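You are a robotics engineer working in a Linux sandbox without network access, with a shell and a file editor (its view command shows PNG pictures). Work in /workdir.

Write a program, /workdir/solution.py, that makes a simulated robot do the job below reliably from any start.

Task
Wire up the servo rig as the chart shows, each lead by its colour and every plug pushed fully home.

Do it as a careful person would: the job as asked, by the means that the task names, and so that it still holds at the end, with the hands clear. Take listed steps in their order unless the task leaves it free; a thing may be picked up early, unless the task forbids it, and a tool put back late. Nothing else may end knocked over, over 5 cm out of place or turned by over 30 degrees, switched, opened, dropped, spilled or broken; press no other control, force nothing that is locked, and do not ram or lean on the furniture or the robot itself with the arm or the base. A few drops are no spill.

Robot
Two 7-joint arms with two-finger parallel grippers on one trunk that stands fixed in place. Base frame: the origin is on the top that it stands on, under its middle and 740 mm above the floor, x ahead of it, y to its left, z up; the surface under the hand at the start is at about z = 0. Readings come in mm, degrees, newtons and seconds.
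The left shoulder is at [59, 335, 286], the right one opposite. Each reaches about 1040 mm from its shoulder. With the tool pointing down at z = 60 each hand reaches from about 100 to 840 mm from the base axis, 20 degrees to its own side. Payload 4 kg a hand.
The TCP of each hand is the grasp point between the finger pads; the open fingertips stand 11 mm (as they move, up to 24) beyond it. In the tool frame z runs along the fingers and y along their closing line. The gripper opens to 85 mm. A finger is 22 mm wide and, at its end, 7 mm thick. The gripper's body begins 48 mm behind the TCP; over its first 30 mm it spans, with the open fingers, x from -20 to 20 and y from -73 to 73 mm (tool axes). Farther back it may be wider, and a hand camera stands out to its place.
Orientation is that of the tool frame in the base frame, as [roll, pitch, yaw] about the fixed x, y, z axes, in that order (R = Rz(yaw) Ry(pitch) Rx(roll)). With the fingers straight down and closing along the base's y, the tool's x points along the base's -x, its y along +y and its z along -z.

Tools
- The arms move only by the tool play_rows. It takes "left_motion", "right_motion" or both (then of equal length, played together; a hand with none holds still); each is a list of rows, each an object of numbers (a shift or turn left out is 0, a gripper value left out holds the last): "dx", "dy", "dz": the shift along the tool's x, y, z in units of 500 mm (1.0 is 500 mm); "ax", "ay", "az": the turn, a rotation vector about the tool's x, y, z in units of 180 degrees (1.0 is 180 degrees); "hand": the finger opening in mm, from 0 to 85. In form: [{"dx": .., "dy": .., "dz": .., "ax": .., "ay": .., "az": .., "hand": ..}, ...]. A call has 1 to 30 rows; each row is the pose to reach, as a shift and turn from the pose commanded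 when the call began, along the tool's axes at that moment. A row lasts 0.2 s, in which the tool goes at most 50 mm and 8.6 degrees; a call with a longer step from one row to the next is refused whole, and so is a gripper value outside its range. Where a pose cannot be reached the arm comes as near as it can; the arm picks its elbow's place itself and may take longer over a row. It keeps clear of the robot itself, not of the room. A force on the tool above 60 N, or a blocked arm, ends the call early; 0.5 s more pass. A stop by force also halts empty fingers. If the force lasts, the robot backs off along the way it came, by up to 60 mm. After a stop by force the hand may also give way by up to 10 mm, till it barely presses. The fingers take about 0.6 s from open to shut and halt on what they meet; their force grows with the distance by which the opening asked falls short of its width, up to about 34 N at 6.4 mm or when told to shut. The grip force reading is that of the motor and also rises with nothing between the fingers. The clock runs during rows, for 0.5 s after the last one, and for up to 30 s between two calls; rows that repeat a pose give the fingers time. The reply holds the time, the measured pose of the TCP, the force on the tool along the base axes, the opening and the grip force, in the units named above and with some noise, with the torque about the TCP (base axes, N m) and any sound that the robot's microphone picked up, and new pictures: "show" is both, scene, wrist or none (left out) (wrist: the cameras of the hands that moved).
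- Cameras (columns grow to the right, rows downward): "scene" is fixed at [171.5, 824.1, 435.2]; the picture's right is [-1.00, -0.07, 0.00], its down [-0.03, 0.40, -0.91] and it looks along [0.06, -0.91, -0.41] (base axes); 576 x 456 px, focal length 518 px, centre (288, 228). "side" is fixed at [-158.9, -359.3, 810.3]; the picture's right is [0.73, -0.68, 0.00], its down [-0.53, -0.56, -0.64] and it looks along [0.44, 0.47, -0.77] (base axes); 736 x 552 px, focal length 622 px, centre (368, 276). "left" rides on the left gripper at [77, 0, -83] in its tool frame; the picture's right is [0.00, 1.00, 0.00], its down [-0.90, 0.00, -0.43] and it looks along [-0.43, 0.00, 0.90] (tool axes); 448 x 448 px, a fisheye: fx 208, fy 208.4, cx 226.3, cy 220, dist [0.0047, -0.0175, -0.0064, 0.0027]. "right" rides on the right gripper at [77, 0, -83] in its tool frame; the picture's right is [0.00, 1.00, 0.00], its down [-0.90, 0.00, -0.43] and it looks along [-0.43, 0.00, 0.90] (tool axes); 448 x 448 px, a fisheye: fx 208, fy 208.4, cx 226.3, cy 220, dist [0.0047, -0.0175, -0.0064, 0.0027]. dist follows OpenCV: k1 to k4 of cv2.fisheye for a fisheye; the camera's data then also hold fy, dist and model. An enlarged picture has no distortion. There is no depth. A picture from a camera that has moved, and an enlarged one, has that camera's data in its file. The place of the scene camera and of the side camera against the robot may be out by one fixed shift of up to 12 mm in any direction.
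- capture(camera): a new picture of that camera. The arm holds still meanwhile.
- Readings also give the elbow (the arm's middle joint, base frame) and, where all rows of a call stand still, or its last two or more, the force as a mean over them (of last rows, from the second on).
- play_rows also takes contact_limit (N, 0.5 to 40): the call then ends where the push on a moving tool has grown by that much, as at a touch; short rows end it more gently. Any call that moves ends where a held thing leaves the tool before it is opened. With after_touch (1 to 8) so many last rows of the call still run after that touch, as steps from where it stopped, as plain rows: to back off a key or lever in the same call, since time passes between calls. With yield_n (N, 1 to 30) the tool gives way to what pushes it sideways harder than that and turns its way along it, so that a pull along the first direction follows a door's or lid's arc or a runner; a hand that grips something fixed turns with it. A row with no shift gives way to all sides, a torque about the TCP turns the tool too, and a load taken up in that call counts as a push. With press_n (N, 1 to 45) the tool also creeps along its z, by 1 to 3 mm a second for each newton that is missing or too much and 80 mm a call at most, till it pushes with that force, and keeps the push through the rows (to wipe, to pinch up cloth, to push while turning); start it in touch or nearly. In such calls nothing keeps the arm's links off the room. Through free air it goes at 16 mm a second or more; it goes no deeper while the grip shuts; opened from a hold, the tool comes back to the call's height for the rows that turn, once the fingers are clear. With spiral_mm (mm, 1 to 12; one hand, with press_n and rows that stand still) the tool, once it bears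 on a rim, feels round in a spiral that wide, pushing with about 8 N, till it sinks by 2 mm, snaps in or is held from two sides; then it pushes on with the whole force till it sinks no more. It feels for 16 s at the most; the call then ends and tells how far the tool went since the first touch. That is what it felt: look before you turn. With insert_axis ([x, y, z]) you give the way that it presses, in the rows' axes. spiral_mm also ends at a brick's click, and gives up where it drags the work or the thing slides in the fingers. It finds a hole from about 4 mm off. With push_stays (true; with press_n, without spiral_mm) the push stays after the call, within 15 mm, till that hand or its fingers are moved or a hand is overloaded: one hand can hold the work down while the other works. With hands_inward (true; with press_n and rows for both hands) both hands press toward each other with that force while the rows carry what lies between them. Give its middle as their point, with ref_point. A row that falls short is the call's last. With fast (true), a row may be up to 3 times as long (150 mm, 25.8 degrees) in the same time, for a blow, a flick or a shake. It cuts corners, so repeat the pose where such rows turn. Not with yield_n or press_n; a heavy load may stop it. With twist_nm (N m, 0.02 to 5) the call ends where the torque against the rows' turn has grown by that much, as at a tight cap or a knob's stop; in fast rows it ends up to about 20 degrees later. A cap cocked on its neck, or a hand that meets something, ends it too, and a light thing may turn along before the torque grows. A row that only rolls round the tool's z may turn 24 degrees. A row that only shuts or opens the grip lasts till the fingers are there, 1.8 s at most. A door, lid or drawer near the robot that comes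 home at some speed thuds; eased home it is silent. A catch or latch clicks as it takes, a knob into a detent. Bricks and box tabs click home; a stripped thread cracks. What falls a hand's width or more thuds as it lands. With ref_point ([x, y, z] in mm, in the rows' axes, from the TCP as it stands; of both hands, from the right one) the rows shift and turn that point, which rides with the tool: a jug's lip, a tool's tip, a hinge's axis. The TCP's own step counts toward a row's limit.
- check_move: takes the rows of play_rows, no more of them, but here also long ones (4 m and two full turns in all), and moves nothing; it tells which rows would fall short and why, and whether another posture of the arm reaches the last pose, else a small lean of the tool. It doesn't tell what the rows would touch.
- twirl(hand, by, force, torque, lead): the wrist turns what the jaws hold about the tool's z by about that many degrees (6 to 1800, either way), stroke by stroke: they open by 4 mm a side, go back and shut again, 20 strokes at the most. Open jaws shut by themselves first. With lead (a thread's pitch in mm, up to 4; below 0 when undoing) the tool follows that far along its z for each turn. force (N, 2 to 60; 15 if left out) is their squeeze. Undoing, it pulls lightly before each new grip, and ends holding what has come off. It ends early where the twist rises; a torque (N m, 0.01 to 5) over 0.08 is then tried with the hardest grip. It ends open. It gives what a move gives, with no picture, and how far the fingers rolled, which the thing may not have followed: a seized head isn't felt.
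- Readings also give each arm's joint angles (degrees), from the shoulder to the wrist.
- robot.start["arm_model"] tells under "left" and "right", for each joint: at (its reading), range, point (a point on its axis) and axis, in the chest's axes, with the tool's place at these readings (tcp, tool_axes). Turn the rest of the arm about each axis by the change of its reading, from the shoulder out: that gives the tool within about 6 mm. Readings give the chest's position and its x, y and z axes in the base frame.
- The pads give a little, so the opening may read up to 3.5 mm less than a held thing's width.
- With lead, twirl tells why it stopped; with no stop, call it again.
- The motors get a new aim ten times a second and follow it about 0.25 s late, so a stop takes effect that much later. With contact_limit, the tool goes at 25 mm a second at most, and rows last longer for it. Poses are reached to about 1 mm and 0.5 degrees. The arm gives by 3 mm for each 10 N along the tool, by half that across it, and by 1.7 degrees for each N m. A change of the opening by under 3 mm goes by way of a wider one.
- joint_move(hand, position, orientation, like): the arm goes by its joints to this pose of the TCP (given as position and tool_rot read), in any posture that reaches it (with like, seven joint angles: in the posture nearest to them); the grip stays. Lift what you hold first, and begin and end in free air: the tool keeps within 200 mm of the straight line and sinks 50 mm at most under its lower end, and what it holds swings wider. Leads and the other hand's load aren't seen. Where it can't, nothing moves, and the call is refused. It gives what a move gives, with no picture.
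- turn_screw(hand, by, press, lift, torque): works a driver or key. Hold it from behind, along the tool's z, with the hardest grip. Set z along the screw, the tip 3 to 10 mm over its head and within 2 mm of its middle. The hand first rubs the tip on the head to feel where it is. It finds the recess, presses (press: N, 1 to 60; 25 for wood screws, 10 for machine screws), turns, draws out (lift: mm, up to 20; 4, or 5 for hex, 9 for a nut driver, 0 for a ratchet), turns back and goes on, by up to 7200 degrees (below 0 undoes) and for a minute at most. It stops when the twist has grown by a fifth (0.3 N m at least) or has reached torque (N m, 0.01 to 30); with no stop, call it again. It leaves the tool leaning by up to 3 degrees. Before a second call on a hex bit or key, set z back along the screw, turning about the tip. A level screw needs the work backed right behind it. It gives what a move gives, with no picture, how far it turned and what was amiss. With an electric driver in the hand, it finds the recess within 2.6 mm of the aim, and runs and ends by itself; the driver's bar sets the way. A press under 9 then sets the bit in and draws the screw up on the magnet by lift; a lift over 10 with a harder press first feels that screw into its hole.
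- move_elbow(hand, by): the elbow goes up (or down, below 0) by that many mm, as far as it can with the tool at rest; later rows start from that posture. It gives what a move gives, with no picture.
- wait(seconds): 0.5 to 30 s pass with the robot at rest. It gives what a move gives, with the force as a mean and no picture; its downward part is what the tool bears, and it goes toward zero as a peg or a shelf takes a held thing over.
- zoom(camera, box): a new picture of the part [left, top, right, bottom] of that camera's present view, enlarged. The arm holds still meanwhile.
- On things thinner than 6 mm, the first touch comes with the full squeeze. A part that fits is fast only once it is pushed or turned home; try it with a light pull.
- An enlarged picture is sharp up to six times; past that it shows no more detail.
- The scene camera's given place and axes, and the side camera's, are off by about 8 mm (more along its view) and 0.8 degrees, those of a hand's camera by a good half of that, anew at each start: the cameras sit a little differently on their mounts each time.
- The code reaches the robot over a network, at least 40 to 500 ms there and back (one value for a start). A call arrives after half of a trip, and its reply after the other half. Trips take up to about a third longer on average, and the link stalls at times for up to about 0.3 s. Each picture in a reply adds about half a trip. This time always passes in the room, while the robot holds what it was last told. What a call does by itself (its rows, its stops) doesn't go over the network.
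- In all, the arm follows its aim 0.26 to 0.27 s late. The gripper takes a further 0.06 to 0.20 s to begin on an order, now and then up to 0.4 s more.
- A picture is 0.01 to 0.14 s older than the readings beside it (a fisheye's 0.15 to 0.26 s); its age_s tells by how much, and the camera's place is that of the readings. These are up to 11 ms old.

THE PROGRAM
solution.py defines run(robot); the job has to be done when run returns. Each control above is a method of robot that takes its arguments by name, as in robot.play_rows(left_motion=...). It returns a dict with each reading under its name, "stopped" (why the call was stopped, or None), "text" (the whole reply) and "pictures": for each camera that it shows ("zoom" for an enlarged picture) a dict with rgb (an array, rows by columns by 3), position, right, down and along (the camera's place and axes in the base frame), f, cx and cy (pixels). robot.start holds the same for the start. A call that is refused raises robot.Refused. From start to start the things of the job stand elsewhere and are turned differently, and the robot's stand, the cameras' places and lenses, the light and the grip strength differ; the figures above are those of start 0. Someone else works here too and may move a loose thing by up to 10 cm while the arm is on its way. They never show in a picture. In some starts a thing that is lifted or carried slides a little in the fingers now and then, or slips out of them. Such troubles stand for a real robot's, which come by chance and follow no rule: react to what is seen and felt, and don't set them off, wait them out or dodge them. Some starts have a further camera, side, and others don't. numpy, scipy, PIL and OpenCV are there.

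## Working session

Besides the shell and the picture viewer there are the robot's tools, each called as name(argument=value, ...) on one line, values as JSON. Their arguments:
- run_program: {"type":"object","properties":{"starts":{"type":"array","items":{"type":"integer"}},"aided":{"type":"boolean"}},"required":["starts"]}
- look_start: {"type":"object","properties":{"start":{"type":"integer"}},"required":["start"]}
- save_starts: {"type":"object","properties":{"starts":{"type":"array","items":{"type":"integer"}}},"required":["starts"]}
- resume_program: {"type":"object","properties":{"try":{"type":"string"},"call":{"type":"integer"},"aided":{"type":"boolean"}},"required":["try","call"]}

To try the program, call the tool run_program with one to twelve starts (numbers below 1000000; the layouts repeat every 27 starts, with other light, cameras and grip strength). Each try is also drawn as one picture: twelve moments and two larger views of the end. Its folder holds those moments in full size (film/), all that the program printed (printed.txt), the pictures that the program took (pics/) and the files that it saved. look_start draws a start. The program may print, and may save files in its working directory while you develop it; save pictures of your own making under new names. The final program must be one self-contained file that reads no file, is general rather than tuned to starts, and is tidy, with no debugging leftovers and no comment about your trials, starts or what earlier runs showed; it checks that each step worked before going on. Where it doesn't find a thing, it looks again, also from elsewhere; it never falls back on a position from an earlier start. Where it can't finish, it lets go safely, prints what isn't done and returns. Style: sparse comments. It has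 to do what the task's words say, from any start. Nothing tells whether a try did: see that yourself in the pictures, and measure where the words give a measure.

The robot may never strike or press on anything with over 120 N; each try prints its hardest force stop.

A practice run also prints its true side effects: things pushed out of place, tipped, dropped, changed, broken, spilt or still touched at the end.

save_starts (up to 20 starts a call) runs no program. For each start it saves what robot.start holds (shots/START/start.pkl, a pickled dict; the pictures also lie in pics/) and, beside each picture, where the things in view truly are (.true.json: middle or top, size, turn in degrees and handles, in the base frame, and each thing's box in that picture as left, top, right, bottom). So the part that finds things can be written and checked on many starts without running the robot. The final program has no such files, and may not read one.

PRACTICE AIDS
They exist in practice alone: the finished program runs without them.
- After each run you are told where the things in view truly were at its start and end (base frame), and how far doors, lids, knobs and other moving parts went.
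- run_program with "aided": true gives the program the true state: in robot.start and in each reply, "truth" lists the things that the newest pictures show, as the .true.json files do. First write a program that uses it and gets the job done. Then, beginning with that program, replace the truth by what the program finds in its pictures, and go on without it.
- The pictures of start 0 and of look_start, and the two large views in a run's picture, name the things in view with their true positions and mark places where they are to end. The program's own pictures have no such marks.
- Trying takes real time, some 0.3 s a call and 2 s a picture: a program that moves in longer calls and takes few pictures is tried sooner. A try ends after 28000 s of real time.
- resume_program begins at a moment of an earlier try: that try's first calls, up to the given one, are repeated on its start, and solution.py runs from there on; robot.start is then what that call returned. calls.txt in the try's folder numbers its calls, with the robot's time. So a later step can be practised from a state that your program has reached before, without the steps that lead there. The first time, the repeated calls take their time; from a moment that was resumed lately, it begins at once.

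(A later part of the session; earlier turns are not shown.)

```bash
cd /workdir && cat solution.py | head -450
```

```text
"""Wires up the servo rig with the two hands and their cameras.

The leads start on the wrong halves of the table. The two that belong on the left are lifted
clear and laid aside, the other two are wired up, and then the first two are fetched back.
"""
from collections import Counter, namedtuple
from contextlib import suppress

import cv2
import numpy as np
from scipy import ndimage
from scipy.optimize import least_squares, minimize
from scipy.spatial.transform import Rotation as Rot, Slerp

# The rig: sockets by their offset along the row from the controller's middle.
SOCKETS = {'SERVO': 310, 'POWER': 200, 'DC': 90, 'AUX': 45, 'STICK': 0, 'MOTOR': -45, 'DATA': -90,
           'JOYSTICK': -200, 'COMPUTER': -315}
SOCKET_Z, RING_RADIUS = 30.0, 10.0

# The chart, with each lead's arm, plug width, pin length, hanging length and range of hue.
Lead = namedtuple('Lead', 'device port arm width pin hang hue')
LEADS = {'red': Lead('POWER', 'DC', 'left', 14, 10, 520, (-40, 45)),
         'yellow': Lead('JOYSTICK', 'STICK', 'right', 14, 15, 520, (214, 300)),
         'green': Lead('SERVO', 'MOTOR', 'left', 14, 15, 640, (165, 214)),
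         'blue': Lead('COMPUTER', 'DATA', 'right', 18, 10, 520, (105, 150))}
WIRING = [(colour, socket) for colour in ('red', 'green', 'yellow', 'blue')
          for socket in (LEADS[colour].device, LEADS[colour].port)]
BODY, THICK = 26.0, 14.0
GRIPS = (4, 10, 17)  # how far behind its middle a plug may be held

# The robot.
SIDE = {'left': 1, 'right': -1}
SHOULDER = np.array([60.0, 330.0, 286.0])
UPPER_ARM, FOREARM, HAND = 421.0, 314.0, 309.5
FINGERTIP, FINGER = 24.4, 7.0
SAG = 0.7  # how much lower than aimed a held plug's pin arrives
AISLE = 310.0  # the x at which a hand passes between its own base and the rig
ROW_KEYS = ('dx', 'dy', 'dz', 'ax', 'ay', 'az')


class Trouble(Exception):
    """A step did not go as intended."""


def wrap(yaw):
    return (yaw + 180) % 360 - 180


def heading(yaw):
    return np.array([np.cos(np.radians(yaw)), np.sin(np.radians(yaw))])


def direction(vector):
    return np.degrees(np.arctan2(vector[1], vector[0]))


def distance(a, b):
    return np.linalg.norm(np.subtract(a[:2], b[:2]))


def angle(a, b):
    return np.degrees((a.inv() * b).magnitude())


def clear_of(base, radius, point):
    """The point, moved outward if it is nearer to the base than the radius."""
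    return base + heading(direction(point[:2] - base)) * max(radius, distance(point, base))


def tool(yaw):
    """The upright tool, turned to hold a plug that points along yaw."""
    return Rot.from_euler('yz', [180, yaw], degrees=True)
class View:
    """A hand camera's picture, with the camera's place corrected by the measured mount error."""

    def __init__(self, pic, mount=(0.0,) * 6):
        self.pic, self.rgb = pic, pic['rgb']
        u, _, vt = np.linalg.svd(np.stack([pic['right'], pic['down'], pic['along']], 1))
        self.eye = np.asarray(pic['position'], float) + u @ vt @ mount[:3]
        self.axes = u @ vt @ Rot.from_rotvec(mount[3:], degrees=True).as_matrix()

    def project(self, points):
        pic = self.pic
        x, y, z = np.moveaxis((np.asarray(points, float) - self.eye) @ self.axes, -1, 0)
        if pic.get('model') == 'fisheye':
            r = np.hypot(x, y) + 1e-9
            t = np.arctan2(r, z)
            s = t * np.polyval([*pic['dist'][::-1], 1.0], t * t) / r
        else:
            s = 1 / np.maximum(z, 1e-3)
        return np.stack([pic['cx'] - 0.5 + pic['f'] * x * s, pic['cy'] - 0.5 + pic.get('fy', pic['f']) * y * s], -1)

    def sample(self, grid):
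        uv = np.clip(self.project(grid), -9, 9999).astype(np.float32)
        return cv2.remap(self.rgb, uv[..., 0], uv[..., 1], cv2.INTER_LINEAR)

    def whiteness(self, points):
        u, v = np.moveaxis(self.project(points), -1, 0)
        return ndimage.map_coordinates(self.rgb.min(2).astype(np.float32), [v, u], order=1)


def lattice(origin, down, across, rows, columns):
    i, j = np.mgrid[:rows, :columns][..., None]
    return np.asarray(origin, float) + i * np.asarray(down, float) + j * np.asarray(across, float)


def chroma(rgb):
    level = np.log(rgb.astype(np.float32) + 6)
    return level[..., ::2] - level[..., 1:2]


def tints(rgb, wood):
    """For each lead, how far each pixel departs from the table's colour toward the lead's."""
    u, v = np.moveaxis(chroma(rgb) - wood, -1, 0)
    hue = (np.degrees(np.arctan2(v, u)) + 50) % 360 - 50
    hue[(hue > 150) & (rgb[..., 0] > 225)] = 250  # overexposed yellow leans to green
    warmth = u + 0.5 * v
    strength = {'red': warmth / 0.2, 'yellow': -warmth / 0.17, 'green': -warmth / 0.28,
                'blue': (v - u) / 1.5 / (wood[0] - wood[1])}
    return {colour: np.where((hue > lead.hue[0]) & (hue <= lead.hue[1]) & (rgb.max(-1) > 20), strength[colour], 0)
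            for colour, lead in LEADS.items()}


def block(along, across):
    a, b = (np.linspace(lo, hi, max(2, int((hi - lo) / 1.8) + 1)) for lo, hi in (along, across))
    return np.stack(np.meshgrid(a, b), -1).reshape(-1, 2)


def mirrored(along, across):
    points = block(along, across)
    return np.concatenate([points, points * [1, -1]])


def placed(points, at, yaw):
    """Points given along and across a plug, on the table. Takes arrays of places too."""
    return np.asarray(at, float)[..., None, :] + points @ np.array([heading(yaw), heading(yaw + 90)])


Plug = namedtuple('Plug', 'at yaw score')


class Plan:
    """A picture redrawn as a map of the table, with one layer for each lead."""

    def __init__(self, view, rig, centre, reach, height=THICK / 2):
        self.eye, self.origin, self.scale = view.eye, np.asarray(centre[:2], float) - reach, max(0.4, reach / 235)
        count = int(2 * reach / self.scale)
        self.grid = lattice([*self.origin, height], [self.scale, 0, 0], [0, self.scale, 0], count, count)
        rgb = view.sample(self.grid)
        self.seen = rig.on_table(self.grid) & ndimage.binary_erosion(rgb.max(-1) > 8, iterations=3)
        self.rgb = cv2.GaussianBlur(rgb, (0, 0), 0.7)
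        warm = self.seen & (self.rgb[..., 0] > 1.15 * self.rgb[..., 2])
        if warm.mean() < 0.03:
            raise Trouble('the table is not in view')
        self.wood = np.median(chroma(self.rgb[warm]), 0)
        self.layers = {}
        for colour, tint in tints(self.rgb, self.wood).items():
            tint = (tint * self.seen).astype(np.float32)
            full = np.clip(cv2.dilate(tint, self.disc(5)), 1.6, 3.0)
            self.layers[colour] = np.clip(2.5 * tint / full - 0.75, 0, 1)

    def disc(self, radius):
        return cv2.getStructuringElement(cv2.MORPH_ELLIPSE, (2 * round(radius / self.scale) + 1,) * 2)

    def mask(self, colour):
        return (self.layers[colour] > 0.5).astype(np.uint8)

    def read(self, layer, points):
        return ndimage.map_coordinates(layer, np.moveaxis((points - self.origin) / self.scale, -1, 0), order=1)

    def likeness(self, colour, at, yaw):
        """How well a plug's outline, swollen by the slant of the view, fits at these places."""
        half = LEADS[colour].width / 2
        slant = (at - self.eye[:2]) @ np.array([heading(yaw), heading(yaw + 90)]).T / self.eye[2]
        swell = 0.4 * THICK * np.abs(slant)[..., None, :]

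        def mean(*parts):
            points = np.concatenate(parts)
            points = points + swell * np.clip(points / [BODY / 2, half], -1, 1)
            return self.read(self.layers[colour], placed(points, at, yaw)).mean(-1)
        body = mean(block((-12.5, 12.5), (1 - half, half - 1)))
        tail = mean(block((-30, -16), (-1, 1)))
        around = mean(mirrored((-13, 13), (half + 1, half + 4)), mirrored((-22, -15), (5, half)))
        ahead = mean(block((14.5, 22), (1 - half, half - 1)))
        return body + 0.3 * tail - 0.5 * around - 0.5 * ahead - 0.3

    def plugs(self, colour, least):
        depth = cv2.distanceTransform(self.mask(colour), cv2.DIST_L2, 5) * self.scale
        skip = max(1, round(1.4 / self.scale))
        depth, seeds = depth[::skip, ::skip].ravel(), self.grid[::skip, ::skip, :2].reshape(-1, 2)
        seeds = seeds[np.argsort(-depth)[:min(1000, (depth > 3.5).sum())]]
        yaws = np.arange(-180, 180, 12.0)
        scores = np.stack([self.likeness(colour, seeds, yaw) for yaw in yaws], 1)
        found = []
        while scores.max(initial=0) > least - 0.2:
            i, k = np.unravel_index(scores.argmax(), scores.shape)
            start = np.r_[seeds[i], yaws[k]]
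            fit = minimize(lambda p: -self.likeness(colour, p[:2], p[2]), start, method='Nelder-Mead',
                           options={'initial_simplex': start + np.diag([2, 2, 8, 0])[:, :3], 'xatol': 0.1})
            if -fit.fun > least and all(distance(plug.at, fit.x) > 12 for plug in found):
                found.append(Plug(fit.x[:2], wrap(fit.x[2]), -fit.fun))
            own = placed(block((-20, 8), (0, 0)), fit.x[:2], fit.x[2])
            scores[np.linalg.norm(seeds[:, None] - np.r_[own, seeds[i:i + 1]], axis=2).min(1) < 9] = 0
        return sorted(found, key=lambda plug: -plug.score)

    def pieces(self, colour, other):
        """Into how many pieces a lead falls where it meets the other: more if it lies underneath."""
        _, labels, stats, _ = cv2.connectedComponentsWithStats(self.mask(colour))
        met = np.unique(labels[cv2.dilate(self.mask(other), self.disc(3)) > 0])
        return int((stats[met[met > 0], cv2.CC_STAT_AREA] * self.scale ** 2 > 25).sum())

    def room(self, colour, plug, back):
        """The width that other plugs leave free to the left and right of a plug, this far behind its middle."""
        bulk = sum(cv2.morphologyEx(self.mask(c), cv2.MORPH_OPEN, self.disc(4.5)) for c in LEADS)
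        gaps = np.arange(5, 22, 0.5)

        def free(side):
            strip = lattice([0, side * (LEADS[colour].width / 2 + gaps[0])], [0, side * 0.5], [1, 0], len(gaps), 25)
            taken = self.read(bulk, placed(strip - [back + 12, 0], plug.at, plug.yaw)).sum(1) > 1
            return gaps[taken].min(initial=gaps[-1])
        return np.array([free(1), free(-1)])

    def standout(self, colour, hole):
        """How far a plug's rear shoulders lie behind their place when it is home; inf if there is no plug."""
        half, gaps, yaws = LEADS[colour].width / 2, np.arange(-5, 16, 0.25), np.arange(-20, 21, 1.0)

        def strip(along, across):
            points = mirrored(along, np.add(across, half))
            return np.stack([self.read(self.layers[colour], placed(
                points, hole[:2] - np.outer(gaps + BODY + 3.5, heading(yaw)), yaw)) for yaw in yaws], 1)

        def flank(along):
            """Colour that ends at the plug's sides, which that of a crossing cable does not."""
            return np.clip(strip(along, (-2.5, -1.5)) - strip(along, (3, 4)), 0, 1).mean(-1)
        body, behind, beside = flank((0.3, 11)), flank((-6, -0.3)), strip((0.3, 11), (0.5, 3)).mean(-1)
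        i, k = np.unravel_index((body - behind - beside).argmax(), body.shape)
        if body[i, k] < 0.5 or body[i, k] - behind[i, k] < 0.3 or beside[i, k] > 0.5:
            return np.inf
        return gaps[i] + half * np.radians(abs(yaws[k]))


class Rig(namedtuple('Rig', 'front middle')):
    """The row of boxes: the x of their fronts and the y of the controller's middle."""

    def socket(self, name):
        return np.array([self.front, self.middle + SOCKETS[name], SOCKET_Z])

    def rings(self):
        return np.array([self.socket(name) for name in SOCKETS])

    def on_table(self, points):
        x, y = points[..., 0], points[..., 1] - self.middle
        return (x > -110) & (x < np.where(y > 520, 600, self.front - 4)) & (y > -448) & (y < 1140)


def spokes(count):
    phase = np.linspace(0, 2 * np.pi, count, endpoint=False)
    return np.stack([0 * phase, np.cos(phase), np.sin(phase)], 1)


def match_row(view, guess, span):
    """Where the row of white socket rings seems to be in one picture."""
    shifts = lattice([-span, -span, 0], [3, 0, 0], [0, 3, 0], 2 * span // 3, 2 * span // 3).reshape(-1, 3)
    centres = (shifts[:, None] + guess.rings())[:, :, None]
    contrast = view.whiteness(centres + 6.5 * spokes(8)) - view.whiteness(centres + 14 * spokes(8))
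    score = np.clip(np.percentile(contrast, 25, axis=-1), 0, 60).mean(-1)
    return Rig(*(guess + shifts[score.argmax(), :2]))


def fit_ring(view, centre):
    """The middle of a socket's ring from its rim, or None if the rim is not plain to see."""
    rays, radii = spokes(48), np.arange(7, 14, 0.1)
    _, c, s = rays.T
    basis = np.stack([1 + 0 * c, c, s, c * c - s * s, c * s], 1)
    for _ in range(3):
        profile = view.whiteness(centre + rays[:, None] * radii[:, None])
        rim = radii[ndimage.gaussian_filter1d(profile, 5, axis=1, order=1).argmin(1)]
        fit = least_squares(lambda p: basis @ p - rim, [RING_RADIUS, 0, 0, 0, 0], loss='cauchy', f_scale=0.3)
        centre = centre + [0, *fit.x[1:3]]
    return centre if fit.fun.std() < 0.45 and abs(fit.x[0] - RING_RADIUS) < 1.5 else None


def sight_rings(view, rig):
    """The rings that a picture shows, as their numbers and their pixels."""
    rings = [fit_ring(view, centre) for centre in rig.rings()]
    numbers = [k for k, ring in enumerate(rings) if ring is not None]
    return numbers, view.project(np.reshape([rings[k] for k in numbers], (-1, 3)))


def fit_rig(sightings, guess):
    """The rig's place and both cameras' mount errors that best explain the rings seen."""
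    def unpack(x):
        return Rig(*(guess + x[:2])), dict(zip(SIDE, x[2:].reshape(2, 6)))

    def misfit(x):
        rig, mounts = unpack(x)
        misses = [(View(pic, mounts[name]).project(rig.rings()[numbers]) - pixels).ravel()
                  for name, pic, numbers, pixels in sightings]
        return np.concatenate(misses + [mount / [50, 50, 50, 5, 5, 5] for mount in mounts.values()])
    for name in SIDE:
        if sum(len(numbers) for seer, _, numbers, _ in sightings if seer == name) < 9:
            raise Trouble(f'the {name} camera saw too few sockets')
    fit = least_squares(misfit, np.zeros(14), loss='soft_l1', f_scale=0.2)
    if np.median(np.abs(fit.fun)) > 0.6:
        raise Trouble('the pictures of the sockets do not agree')
    return unpack(fit.x)


def needed_lean(radius, height):
    """The least outward lean of the tool, in radians, at which elbow and wrist stay in range."""
    lean = np.radians(np.arange(-40, 100, 0.25))
    out, up = radius - HAND * np.sin(lean), height + HAND * np.cos(lean) - SHOULDER[2]
    span = np.hypot(out, up)
    corner = np.arccos(np.clip((FOREARM ** 2 + span ** 2 - UPPER_ARM ** 2) / (2 * FOREARM * span), -1, 1))
    wrist = np.degrees(np.pi - lean - np.arctan2(out, up) - corner)
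    excess = np.maximum(span - 700, 0) + np.maximum(250 - span, 0) + 5 * np.maximum(wrist - 105, 0)
    return lean[(excess + np.abs(lean)).argmin()]


class Link:
    """Passes calls to the robot and keeps the newest readings and the sounds heard."""

    def __init__(self, robot):
        self.robot, self.state, self.heard = robot, robot.start, ''

    def call(self, control, **arguments):
        try:
            reply = getattr(self.robot, control)(**arguments)
        except self.robot.Refused as refusal:
            raise Trouble(f'{control} was refused: {refusal}') from None
        self.state = {**self.state, **reply}
        self.heard += ' ' + str(reply.get('heard', ''))
        return reply


class Arm:
    """An arm with its gripper and camera. A pose is (x, y, z, yaw)."""

    def __init__(self, link, name):
        self.link, self.name, self.side = link, name, SIDE[name]
        self.base = SHOULDER[:2] * [1, self.side]
        self.mount, self.lag, self.yaw, self.holding = np.zeros(6), 0.0, 0.0, False
        self.overhang = np.inf
        self.first = link.state['pictures'][name], self.position, self.turn

    def read(self, what):
        return np.array(self.link.state[f'{self.name}_{what}'], float)

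    @property
    def position(self):
        return self.read('position')

    @property
    def turn(self):
        return Rot.from_euler('xyz', self.read('tool_rot'), degrees=True)

    def bearing(self, point):
        return direction(point[:2] - self.base)

    def posture(self, pose):
        """The tool as upright as the arm's reach allows, with the wrist kept back from the overhang."""
        lean = np.r_[heading(self.bearing(pose) - 90), 0] * needed_lean(distance(pose, self.base), pose[2])
        duck = np.arcsin(np.clip((pose[0] - self.overhang) / HAND, 0, 0.7))
        return Rot.from_rotvec([0, -duck, 0]) * Rot.from_rotvec(lean) * tool(pose[3])

    def unwound(self, pose, last):
        """The pose with its yaw on a turn that the wrist can reach, as near as may be to the last yaw."""
        yaws = last + wrap(pose[3] - last) + np.array([0, -360, 360, -720, 720])
        twists = self.side * (yaws - self.bearing(pose))
        return np.r_[pose[:3], yaws[(twists > -25) & (twists < 360)][0]]

    def play(self, rows, **options):
        stopped = self.link.call('play_rows', **{f'{self.name}_motion': rows}, **options)['stopped']
        if self.holding and self.read('opening') < 9:
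            self.holding = False
            raise Trouble('the plug has slipped from the fingers')
        return stopped

    def follow(self, points, turns, hand=None, rest=0, **options):
        """Rows count from the commanded pose, which the measured one lags by a little."""
        back = self.turn.inv()
        steps = np.c_[back.apply(points - self.position - self.lag) / 500, (back * turns).as_rotvec() / np.pi]
        rows = [dict(zip(ROW_KEYS, step), **({} if hand is None else {'hand': float(hand)})) for step in steps.tolist()]
        self.lag = 0.0
        stopped = self.play(rows + rows[-1:] * rest, **options)
        if not stopped:
            self.lag = np.clip(0.6 * (points[-1] - self.position), -4, 4)
        return stopped

    def feel(self, point, turn, step, limit, rest=0):
        """Goes straight to the point, turning in the first half, or until it meets something; tells whether it did."""
        count = int(np.clip(np.ceil(np.linalg.norm(point - self.position) / step), 4, 28))
        share = np.arange(1, count + 1) / count
        points = self.position + np.outer(share, point - self.position)
        turns = Slerp([0, 1], Rot.concatenate([self.turn, turn]))(np.minimum(2 * share, 1))
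        return bool(self.follow(points, turns, rest=rest, contact_limit=limit))

    def route(self, poses):
        """A fine path through the poses that keeps off the arm's own base."""
        path, end = [], np.r_[self.position, self.yaw]
        for mark in poses:
            start, end = end, self.unwound(np.array(mark, float), end[3])
            least = min(245, distance(start, self.base), distance(end, self.base))
            for pose in np.linspace(start, end, 60):
                pose[:2], bearing = clear_of(self.base, least, pose), self.bearing(pose)
                pose[3] = bearing + self.side * np.clip(self.side * (pose[3] - bearing), -30, 365)
                path.append(pose)

    def travel(self, *poses, step=40.0, gentle=False, hand=None, rest=0):
        """Moves through the poses; gently, every call eases in and out so that a hanging lead stays calm."""
        path = self.route(poses)
        turns = Rot.concatenate([self.turn] + [self.posture(pose) for pose in path[1:]])
        effort = np.maximum(np.linalg.norm(np.diff(path[:, :3], axis=0), axis=1) / step,
                            angle(turns[:-1], turns[1:]) / 7)
        effort = np.r_[0, np.cumsum(effort + 1e-6)]
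        rows = effort[-1] * (np.pi / 2 if gentle else 1)
        calls = int(np.ceil(rows / (29 if gentle else 25)))
        count = max(int(np.ceil(rows / calls)), 14 if gentle else 1)
        share = np.arange(1, count + 1) / count
        if gentle:
            share = (1 - np.cos(np.pi * share)) / 2
        for k in range(calls):
            when = (k + share) / calls * effort[-1]
            way = np.stack([np.interp(when, effort, column) for column in path.T], 1)
            aims = Slerp(effort, turns)(np.minimum(when, effort[-1]))
            try:
                stopped = self.follow(way[:, :3], aims, hand, rest if k == calls - 1 else 0)
            finally:
                self.yaw = way[angle(aims, self.turn).argmin(), 3]
            if stopped or np.linalg.norm(self.position - way[-1, :3]) > 12 or angle(aims[-1], self.turn) > 9:
                raise Trouble(f'the {self.name} arm stopped short')

    def grip(self, opening):
        self.holding = False
        self.play([{'hand': float(opening)}])
        return self.read('opening')

    def stow(self):
        """Goes to a pose beside the work, in a posture from which all of the table is in reach."""
        if self.side * self.position[1] < 300:
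            with suppress(Trouble):
                self.travel([290, self.side * 330, 220, self.side * 45])
        self.link.call('joint_move', hand=self.name, position=[230, self.side * 600, 140],
                       orientation=[180, 0, 180 + self.side * 75], like=[-58, 18, 0, 127, 0, 35, 163])
        self.lag, self.yaw = 0.0, self.side * 75

    def look(self):
        return View(self.link.call('capture', camera=self.name)['pictures'][self.name], self.mount)
```

```bash
cd /workdir && cat solution.py | tail -n +451
```

```text
    def zoom(self, point, reach):
        pic, position, turn = self.first
        around = np.r_[point[:2], THICK / 2] + reach * np.roll(spokes(8), -1, 1)
        pixels = View(pic, self.mount).project((turn * self.turn.inv()).apply(around - self.position) + position)
        size = len(pic['rgb'])
        half = int(np.clip(np.ptp(pixels, axis=0).max() / 2, 36, 130))
        u, v = np.clip((pixels.min(0) + pixels.max(0)) / 2, half, size - half).astype(int).tolist()
        reply = self.link.call('zoom', camera=self.name, box=[u - half, v - half, u + half, v + half])
        return View(reply['pictures']['zoom'], self.mount)


Hold = namedtuple('Hold', 'nose drop square')


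class Job:
    def __init__(self, robot):
        self.link = Link(robot)
        self.arms = {name: Arm(self.link, name) for name in SIDE}
        self.rig, self.arm, self.aside = None, None, np.zeros(4)
        self.wired, self.pushes, self.expected = set(), Counter(), {}

    def use(self, name):
        """Only one arm is out at a time."""
        if self.arm not in (None, self.arms[name]):
            self.arm.stow()
        self.arm = self.arms[name]
        return self.arm

    def prepare(self):
        for self.arm in self.arms.values():
            x, y, z = self.arm.position
            self.arm.travel([min(x, 330), y, max(z, 260), 0], [300, self.arm.side * 330, 260, self.arm.side * 20])
            self.arm.stow()
        return True

    # Looking

    def calibrate(self):
        """Finds the rig, and how the hand cameras sit, from the socket rings seen by both."""
        self.use('right').travel(self.aside + [290, 0, 190, 0], hand=85, rest=1)
        guess, sightings = match_row(self.arm.look(), Rig(430, 0), 150), []
        for name in ('right', 'left'):
            arm = self.use(name)
            for back, across, height, yaw in [(100, 190, 130, 0), (100, 60, 110, 90), (90, -40, 110, -35), (110, 0, 190, 0)]:
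                post = [guess.front - back, guess.middle + arm.side * across, height, arm.side * yaw]
                arm.travel(self.aside + post, hand=85, rest=1)
                view = arm.look()
                sightings.append((name, view.pic, *sight_rings(view, match_row(view, guess, 18))))
        self.rig, mounts = fit_rig(sightings, guess)
        for name, mount in mounts.items():
            self.arms[name].mount, self.arms[name].overhang = mount, self.rig.front
        return True

    def posts(self, name, near):
        """Poses from which an arm overlooks the table, the one nearest to the point first."""
        side = SIDE[name]
        posts = [[self.rig.front - 110, self.rig.middle + side * y, 190, 0] for y in (-130, 60, 250)]
        if name == 'left':
            posts += [[270, 540, 210, 90], [200, 700, 230, 90], [170, 950, 200, 90]]
        return sorted(posts, key=lambda post: distance(post[:2] - 50 * heading(post[3]), near))

    def survey(self, post):
        self.arm.travel(self.aside + post, hand=50, rest=1)
        view = self.arm.look()
        return Plan(view, self.rig, view.eye, 340)

    def close_up(self, point, reach, height=THICK / 2):
        return Plan(self.arm.zoom(point, reach), self.rig, point, reach, height)

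    def loose(self, plan, colour, least, centre, reach):
        return [plug for plug in plan.plugs(colour, least) if distance(plug.at, centre) < reach
                and all(distance(plug.at, self.rig.socket(socket)) > 28 for socket in self.wired)]

    def find(self, colour):
        """The loose plugs of a lead, from the first post that shows any."""
        lead, doubtful = LEADS[colour], []
        missing = len({lead.device, lead.port} - self.wired)
        for name in sorted(SIDE, key=lead.arm.__ne__):
            for post in self.posts(name, self.expected[colour]):
                self.use(name)
                found, tiles = [], []
                for guess in self.loose(self.survey(post), colour, 0.45, post, 380)[:5]:
                    if len(found) < missing and all(distance(guess.at, tile) > 45 for tile in tiles):
                        tiles.append(guess.at)
                        for plug in self.loose(self.close_up(guess.at, 85), colour, 0.5, guess.at, 55):
                            if all(distance(plug.at, other.at) > 12 for other in found):
                                (found if plug.score > 0.72 else doubtful).append(plug)
                if found:
                    return found
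        if not doubtful:
            raise Trouble(f'no loose {colour} plug is to be seen')
        return [max(doubtful, key=lambda plug: plug.score)]

    def upper_first(self, pair):
        """Two leads in the order in which they can be lifted off each other."""
        arm = self.use(LEADS[pair[0]].arm)
        plan = self.survey([self.rig.front - 110, self.rig.middle - arm.side * 150, 190, 0])
        near = [cv2.dilate(plan.mask(colour), plan.disc(5)) > 0 for colour in pair]
        spots, votes = plan.grid[near[0] & near[1]], 0
        for _ in range(3):
            if len(spots):
                spot = min(spots, key=lambda point: distance(point, plan.eye))
                tile = self.close_up(spot, 70)
                votes += tile.pieces(*pair) - tile.pieces(*pair[::-1])
                spots = spots[np.linalg.norm(spots - spot, axis=1) > 55]
        return pair[::-1] if votes > 0 else pair

    # Handling plugs

    def take(self, colour, rank, grips=GRIPS):
        """Picks up the loose plug of a lead that ranks first."""
        plug = min(self.find(colour), key=rank)
        self.expected[colour] = plug.at
        own = self.arms[LEADS[colour].arm]
        if distance(plug.at, own.base) > 780:
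            self.use(next(name for name in SIDE if name != own.name))
            self.grasp(colour, plug, GRIPS)
            self.lay(colour, [self.rig.front - 120, self.rig.middle])
            raise Trouble(f'the {colour} plug had to be handed over')
        self.use(own.name)
        return self.grasp(colour, plug, grips)

    def hover(self, colour, plug):
        """Looks at a plug from straight behind it until it lies where it is thought to."""
        for _ in range(3):
            self.arm.travel([*plug.at, 120, plug.yaw], hand=LEADS[colour].width + 14, rest=1)
            plan, last = self.close_up(plug.at, 70), plug
            plug = max(self.loose(plan, colour, 0.5, last.at, 40), default=None,
                       key=lambda seen: seen.score - distance(seen.at, last.at) / 60)
            if plug is None:
                break
            if distance(plug.at, last.at) < 10 and abs(wrap(plug.yaw - last.yaw)) < 15:
                return plan, plug
        raise Trouble(f'the {colour} plug is not where it was')

    def grasp(self, colour, plug, grips):
        arm, width, (front, middle) = self.arm, LEADS[colour].width, self.rig
        plan, plug = self.hover(colour, plug)
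        ahead, left = heading(plug.yaw), heading(plug.yaw + 90)
        if abs(plug.at[1] - middle) < 420 and plug.at[0] + np.abs(ahead) @ [14, width / 2 + 42] > front:
            self.nudge(colour, [min(plug.at[0] + 28, front - 14), plug.at[1]], 0, [-60, 0])
        for back in grips:
            room = plan.room(colour, plug, back)
            away = 30 * left * (1 if room[0] > room[1] else -1)
            if room.min() >= FINGER + 2:
                break
        else:
            self.nudge(colour, plug.at, plug.yaw, away)
        gaps = (room - FINGER) / 2
        at = plug.at - back * ahead + left * (gaps[0] - gaps[1]) / 2
        arm.travel([*at, 55, plug.yaw], hand=width + gaps.sum(), rest=1)
        turn = arm.posture(np.r_[at, FINGERTIP, plug.yaw])
        tip = 10 if 255 < distance(at + 50 * ahead, arm.base) < 730 else 0
        nose_down = Rot.from_rotvec(np.r_[tip * left, 0], degrees=True) * turn
        if arm.feel(np.r_[at + 3.5 * ahead, 32], nose_down, 5, 6):
            arm.travel([*at, 60, plug.yaw])
            self.nudge(colour, plug.at, plug.yaw, away)
        # Lightly held, the plug has its nose lifted and slides up the pads until it lies flat on the table.
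        arm.grip(width - 2)
        arm.feel(np.r_[at, 18.5], turn, 0.8, 25, rest=1)
        opening = arm.grip(0)
        if not 11 < opening < width + 2:
            raise Trouble(f'the fingers closed on {opening:.0f} mm and not on the {colour} plug')
        arm.holding = True
        drop = arm.position[2] - THICK / 2
        arm.travel([*at, 50, plug.yaw])
        if opening < width - 2:
            self.roll_over(colour)
        return Hold(BODY / 2 + back, drop, back < 15 and drop < 23 and angle(turn, tool(plug.yaw)) < 1.7)

    def nudge(self, colour, at, yaw, shift):
        """Slides a plug out of a tight spot with the closed fingertips."""
        arm = self.arm
        arm.travel([*at, 120, yaw], hand=0, rest=2)
        arm.travel([*at, 70, yaw])
        if arm.feel(np.r_[at, 20], arm.turn, 2, 3):
            way = arm.position + np.outer(np.clip(np.arange(-5, 15) / 14, 0, 1), [*shift, 0])
            arm.follow(way, Rot.concatenate([arm.turn] * len(way)), press_n=5)
        arm.travel([*arm.position[:2], 120, yaw])
        self.expected[colour] = arm.position[:2]
        raise Trouble(f'there was no room to grip the {colour} plug')

    def roll_over(self, colour):
        """Lays down a flat plug that was on its edge, first bending its cable so that it stays on its face."""
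        arm = self.arm
        spot = np.array([self.rig.front - 120, self.rig.middle - 150, 50])
        top = spot + [-80, 0, 250]
        arm.travel([*top, 0], step=25)
        bends = np.interp(np.arange(30), [-1, 8, 20, 29], [0, 60, 60, 0])
        arm.follow(np.tile(top, (30, 1)), Rot.from_euler('y', bends[:, None], degrees=True) * tool(0))
        arm.travel([*spot, 0], step=20)
        rolls = np.linspace(-4, -45, 11)
        arm.follow(np.linspace(spot, spot - [0, 0, 16], 11), Rot.from_euler('x', rolls[:, None], degrees=True) * tool(0))
        arm.grip(34)
        arm.travel([*spot[:2], 130, 0])
        self.expected[colour] = spot
        raise Trouble(f'the {colour} plug lay on its edge')

    def carry(self, goal):
        """Carries a plug above the other leads, so that its cable trails well clear of the boxes."""
        arm = self.arm
        start = arm.position[:2]
        marks = [np.r_[min(goal[0], self.rig.front - 70), goal[1], 110, 0]]
        if start[1] > goal[1] + 150:
            marks[:0] = [AISLE + 30, min(start[1] - 100, 520), 170, 60], [AISLE, goal[1], 130, 0]
        height = np.clip(distance(start, goal) / 2, 80, 170)
        arm.travel(np.r_[start + 0.3 * (marks[0][:2] - start), height, arm.yaw], *marks, np.r_[goal, 0], step=25)

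    def put_down(self, colour):
        arm = self.arm
        at = arm.position[:2]
        arm.feel(np.r_[at, FINGERTIP], arm.turn, 4, 5)
        arm.grip(LEADS[colour].width + 14)
        self.expected[colour] = at
        arm.travel([*at, 120, arm.yaw])

    def lay(self, colour, spot):
        self.carry([*spot, 45])
        self.put_down(colour)

    # Moving whole leads

    def lane(self, colour):
        """A U-shaped track on the free end of the table."""
        bearing, radius = {'red': (95, 570), 'green': (70, 535)}[colour]
        leg, yaw = (LEADS[colour].hang - 130) / 2, bearing + 25
        shape = np.array([[0, -90], [-leg, -90], [-leg - 32, -77], [-leg - 45, -45], [-leg - 32, -13], [-leg, 0], [0, 0]])
        turns = np.array([180, 180, 135, 90, 45, 0, 0])
        return np.c_[placed(shape, SHOULDER[:2] + radius * heading(bearing), yaw), yaw + turns]

    def bay(self, colour):
        """A U-shaped track in front of the rig that runs from the lead's port to its device."""
        front, middle = self.rig
        first, last = middle + {'blue': -120, 'yellow': -10}[colour], middle + SOCKETS[LEADS[colour].device]
        track = np.array([[front - 125, first, -180], [front - 200, first, -170], [front - 225, first - 35, -90],
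                          [front - 170, last + 10, -30], [front - 70, last, 0]])
        track[:, :2] = [clear_of(self.arms['right'].base, 245, pose) for pose in track]
        return track

    def shift(self, colour, track):
        """Lifts a lead clear by one plug and lays it down again along the track."""
        self.take(colour, lambda plug: plug.at[0])
        arm, hang, front = self.arm, LEADS[colour].hang, self.rig.front
        high, yaw = hang + 100, arm.yaw
        peel, above = (np.minimum(arm.position[:2] - back * heading(yaw), [front - 70, np.inf]) for back in (130, 30))
        for other in self.arms.values():
            peel, above = (clear_of(other.base, 210, point) for point in (peel, above))
        arm.travel([*peel, 280, yaw], [*above, high - 170, yaw], gentle=True)
        arm.travel([*above, high, yaw], gentle=True, step=15)
        if above[1] < 550 < track[0, 1]:
            arm.travel([front - 110, max(150, above[1]), high, 110], [front - 110, 550, high, 180], gentle=True)
        for height in (high, hang - 10):
            arm.travel(np.insert(track[0], 2, height), gentle=True)
        run = np.r_[0, np.cumsum(np.linalg.norm(np.diff(track[:, :2], axis=0), axis=1))]
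        arm.travel(*np.insert(track, 2, np.interp(run, [0, run[-1]], [hang - 10, 45]), axis=1), step=25)
        self.put_down(colour)
        if track[0, 1] > 550:
            arm.stow()

    # Plugging in

    def snapped(self, mark):
        sounds = self.link.heard[mark:]
        return sounds.rfind('snap') > sounds.rfind('pop')

    def push(self, goal):
        """Pushes the held plug home, feeling for the hole if need be; tells whether it snapped in."""
        arm, mark = self.arm, len(self.link.heard)
        arm.feel(goal + [14, 0, 0], tool(0), 2, 20)
        if not self.snapped(mark):
            arm.play([{}] * 5, press_n=20, spiral_mm=4, insert_axis=[-1, 0, 0])
            arm.feel(np.r_[goal[0] + 14, arm.position[1:]], arm.turn, 2, 20)
        return self.snapped(mark)

    def let_go(self, colour):
        arm = self.arm
        arm.grip(LEADS[colour].width + 14)
        x, y, z = arm.position
        arm.travel([x - 3, y, z + 40, 0], [self.rig.front - 70, y, 140, 0])

    def withdraw(self, colour, hole):
        self.arm.feel(self.arm.position - [LEADS[colour].pin + 15, 0, 0], self.arm.turn, 3, 35)
        self.lay(colour, hole[:2] - [85, 0])

    def plug_in(self, colour, socket):
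        if socket in self.wired or self.pushes[socket] and self.inspect(colour, socket, redo=True):
            return
        lead, hole = LEADS[colour], self.rig.socket(socket)
        # Every other push is made with the fingers farther back, in case a cable lies between them and the box.
        hold = self.take(colour, lambda plug: distance(plug.at, self.expected[colour]), GRIPS[self.pushes[socket] % 2:])
        if not hold.square:
            self.lay(colour, hole[:2] - [85, 0])
            raise Trouble(f'the {colour} plug needed a better grip')
        goal = hole + [-hold.nose, 0, hold.drop + SAG]
        self.carry(goal - [lead.pin + 26, 0, 0])
        for gap in (15, 5):
            self.arm.travel([*(goal - [lead.pin + gap, 0, 0]), 0], step=2.5)
        self.pushes[socket] += 1
        if not self.push(goal):
            self.withdraw(colour, hole)
            raise Trouble(f'the {colour} plug did not go into {socket}')
        self.wired.add(socket)
        self.let_go(colour)

    def standout(self, colour, hole):
        """How far a plug stands out of a socket, seen from a second place if the first shows none."""
        for shift in (0, 15):
            self.arm.travel([hole[0] - 30, hole[1] + shift, 140, 0], hand=LEADS[colour].width + 14, rest=3)
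            gap = self.close_up(hole - [20, 0, 0], 60, SOCKET_Z).standout(colour, hole)
            if gap < np.inf:
                break
        return gap

    def seize(self, colour, hole, gap):
        """Grips a plug that sits in a socket; tells whether there was one."""
        arm, at = self.arm, hole + [-BODY / 2 - 4 - gap, 0, FINGERTIP - THICK / 2]
        arm.travel([*at[:2], 85, 0], rest=1)
        arm.holding = not arm.feel(at, tool(0), 4, 6) and arm.grip(0) > 11
        if not arm.holding:
            self.let_go(colour)
        return arm.holding

    def inspect(self, colour, socket, redo=False):
        """Looks whether a plug is home. One that stands out is pushed in or, failing that, taken out to redo it."""
        arm, hole = self.use(LEADS[colour].arm), self.rig.socket(socket)
        gap = self.standout(colour, hole)
        self.wired.discard(socket)
        if 0.8 < gap < np.inf and self.seize(colour, hole, gap):
            arm.feel(arm.position + [gap + 14, 0, 0], tool(0), 2, 20)
            self.let_go(colour)
            gap = self.standout(colour, hole)
        if gap < 2:
            self.wired.add(socket)
        elif redo and gap < np.inf and self.seize(colour, hole, gap):
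            self.withdraw(colour, hole)
        return socket in self.wired

    # The whole job

    def recover(self, stow):
        """Gets the hand empty and clear after a step has gone wrong."""
        arm = self.arm
        with suppress(Trouble):
            if arm.holding:
                spot = np.minimum(arm.position[:2], [self.rig.front - 70, np.inf])
                for other in self.arms.values():
                    spot = clear_of(other.base, 245, spot)
                arm.travel([*spot, max(arm.position[2], 60), arm.yaw], [*spot, 60, arm.yaw], step=25)
                arm.feel(np.r_[spot, FINGERTIP], arm.turn, 4, 5)
        with suppress(Trouble):
            arm.grip(np.clip(arm.read('opening'), 30, 85))
            arm.travel([*arm.position[:2], max(arm.position[2], 130), arm.yaw])
        if stow:
            with suppress(Trouble):
                arm.stow()

    def attempt(self, step, *arguments, tries=8):
        """Repeats a step until it works, each time looking from a slightly different place."""
        for k in range(tries):
            self.aside = np.r_[25 * min(k, 1) * heading(137 * k), 0, 0]
            try:
                return step(*arguments)
            except Trouble as trouble:
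                print('Trying again:' if k < tries - 1 else 'Giving up a step:', f'{trouble}.')
                self.recover(stow=k % 3 == 1)

    def wire(self):
        for colour, lead in LEADS.items():
            self.expected[colour] = [250, self.rig.middle - 100 * SIDE[lead.arm]]
        left, right = ('green', 'red'), ('blue', 'yellow')
        for colour in self.attempt(self.upper_first, left) or left:
            self.attempt(self.shift, colour, self.lane(colour))
        for colour in self.attempt(self.upper_first, right) or right:
            self.attempt(self.shift, colour, self.bay(colour))
            self.attempt(self.plug_in, colour, LEADS[colour].device)
        for colour in right:
            self.expected[colour] = [self.rig.front - 100, self.rig.middle - 90]
            self.attempt(self.plug_in, colour, LEADS[colour].port)
        # The plug that was laid down first goes to the far socket; so the slack lies uncurled and clear of the boxes.
        for colour in left:
            lead, (*landing, yaw) = LEADS[colour], self.lane(colour)[0]
            self.expected[colour] = landing - 60 * heading(yaw)
            self.attempt(self.plug_in, colour, lead.port)
            self.expected[colour] = [AISLE, self.rig.socket(lead.port)[1] + lead.hang - 100]
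            self.attempt(self.plug_in, colour, lead.device)

    def open_sockets(self):
        return [(colour, socket) for colour, socket in WIRING if not self.attempt(self.inspect, colour, socket, tries=3)]

    def work(self):
        """Does the job and returns the connections that are still missing."""
        if not (self.attempt(self.prepare, tries=3) and self.attempt(self.calibrate, tries=4)):
            return WIRING
        self.wire()
        missing = self.open_sockets()
        for _ in range(2):
            if missing:
                for colour, socket in missing:
                    print(f'Trying again: the {colour} plug is not home in {socket}.')
                    self.attempt(self.plug_in, colour, socket)
                missing = self.open_sockets()
        return missing


def run(robot):
    job = Job(robot)
    missing = job.work()
    job.attempt(job.arm.stow, tries=2)
    for colour, socket in missing:
        print(f'Not done: the {colour} plug is not home in {socket}.')
    if not missing:
        print('All eight plugs are home.')
```

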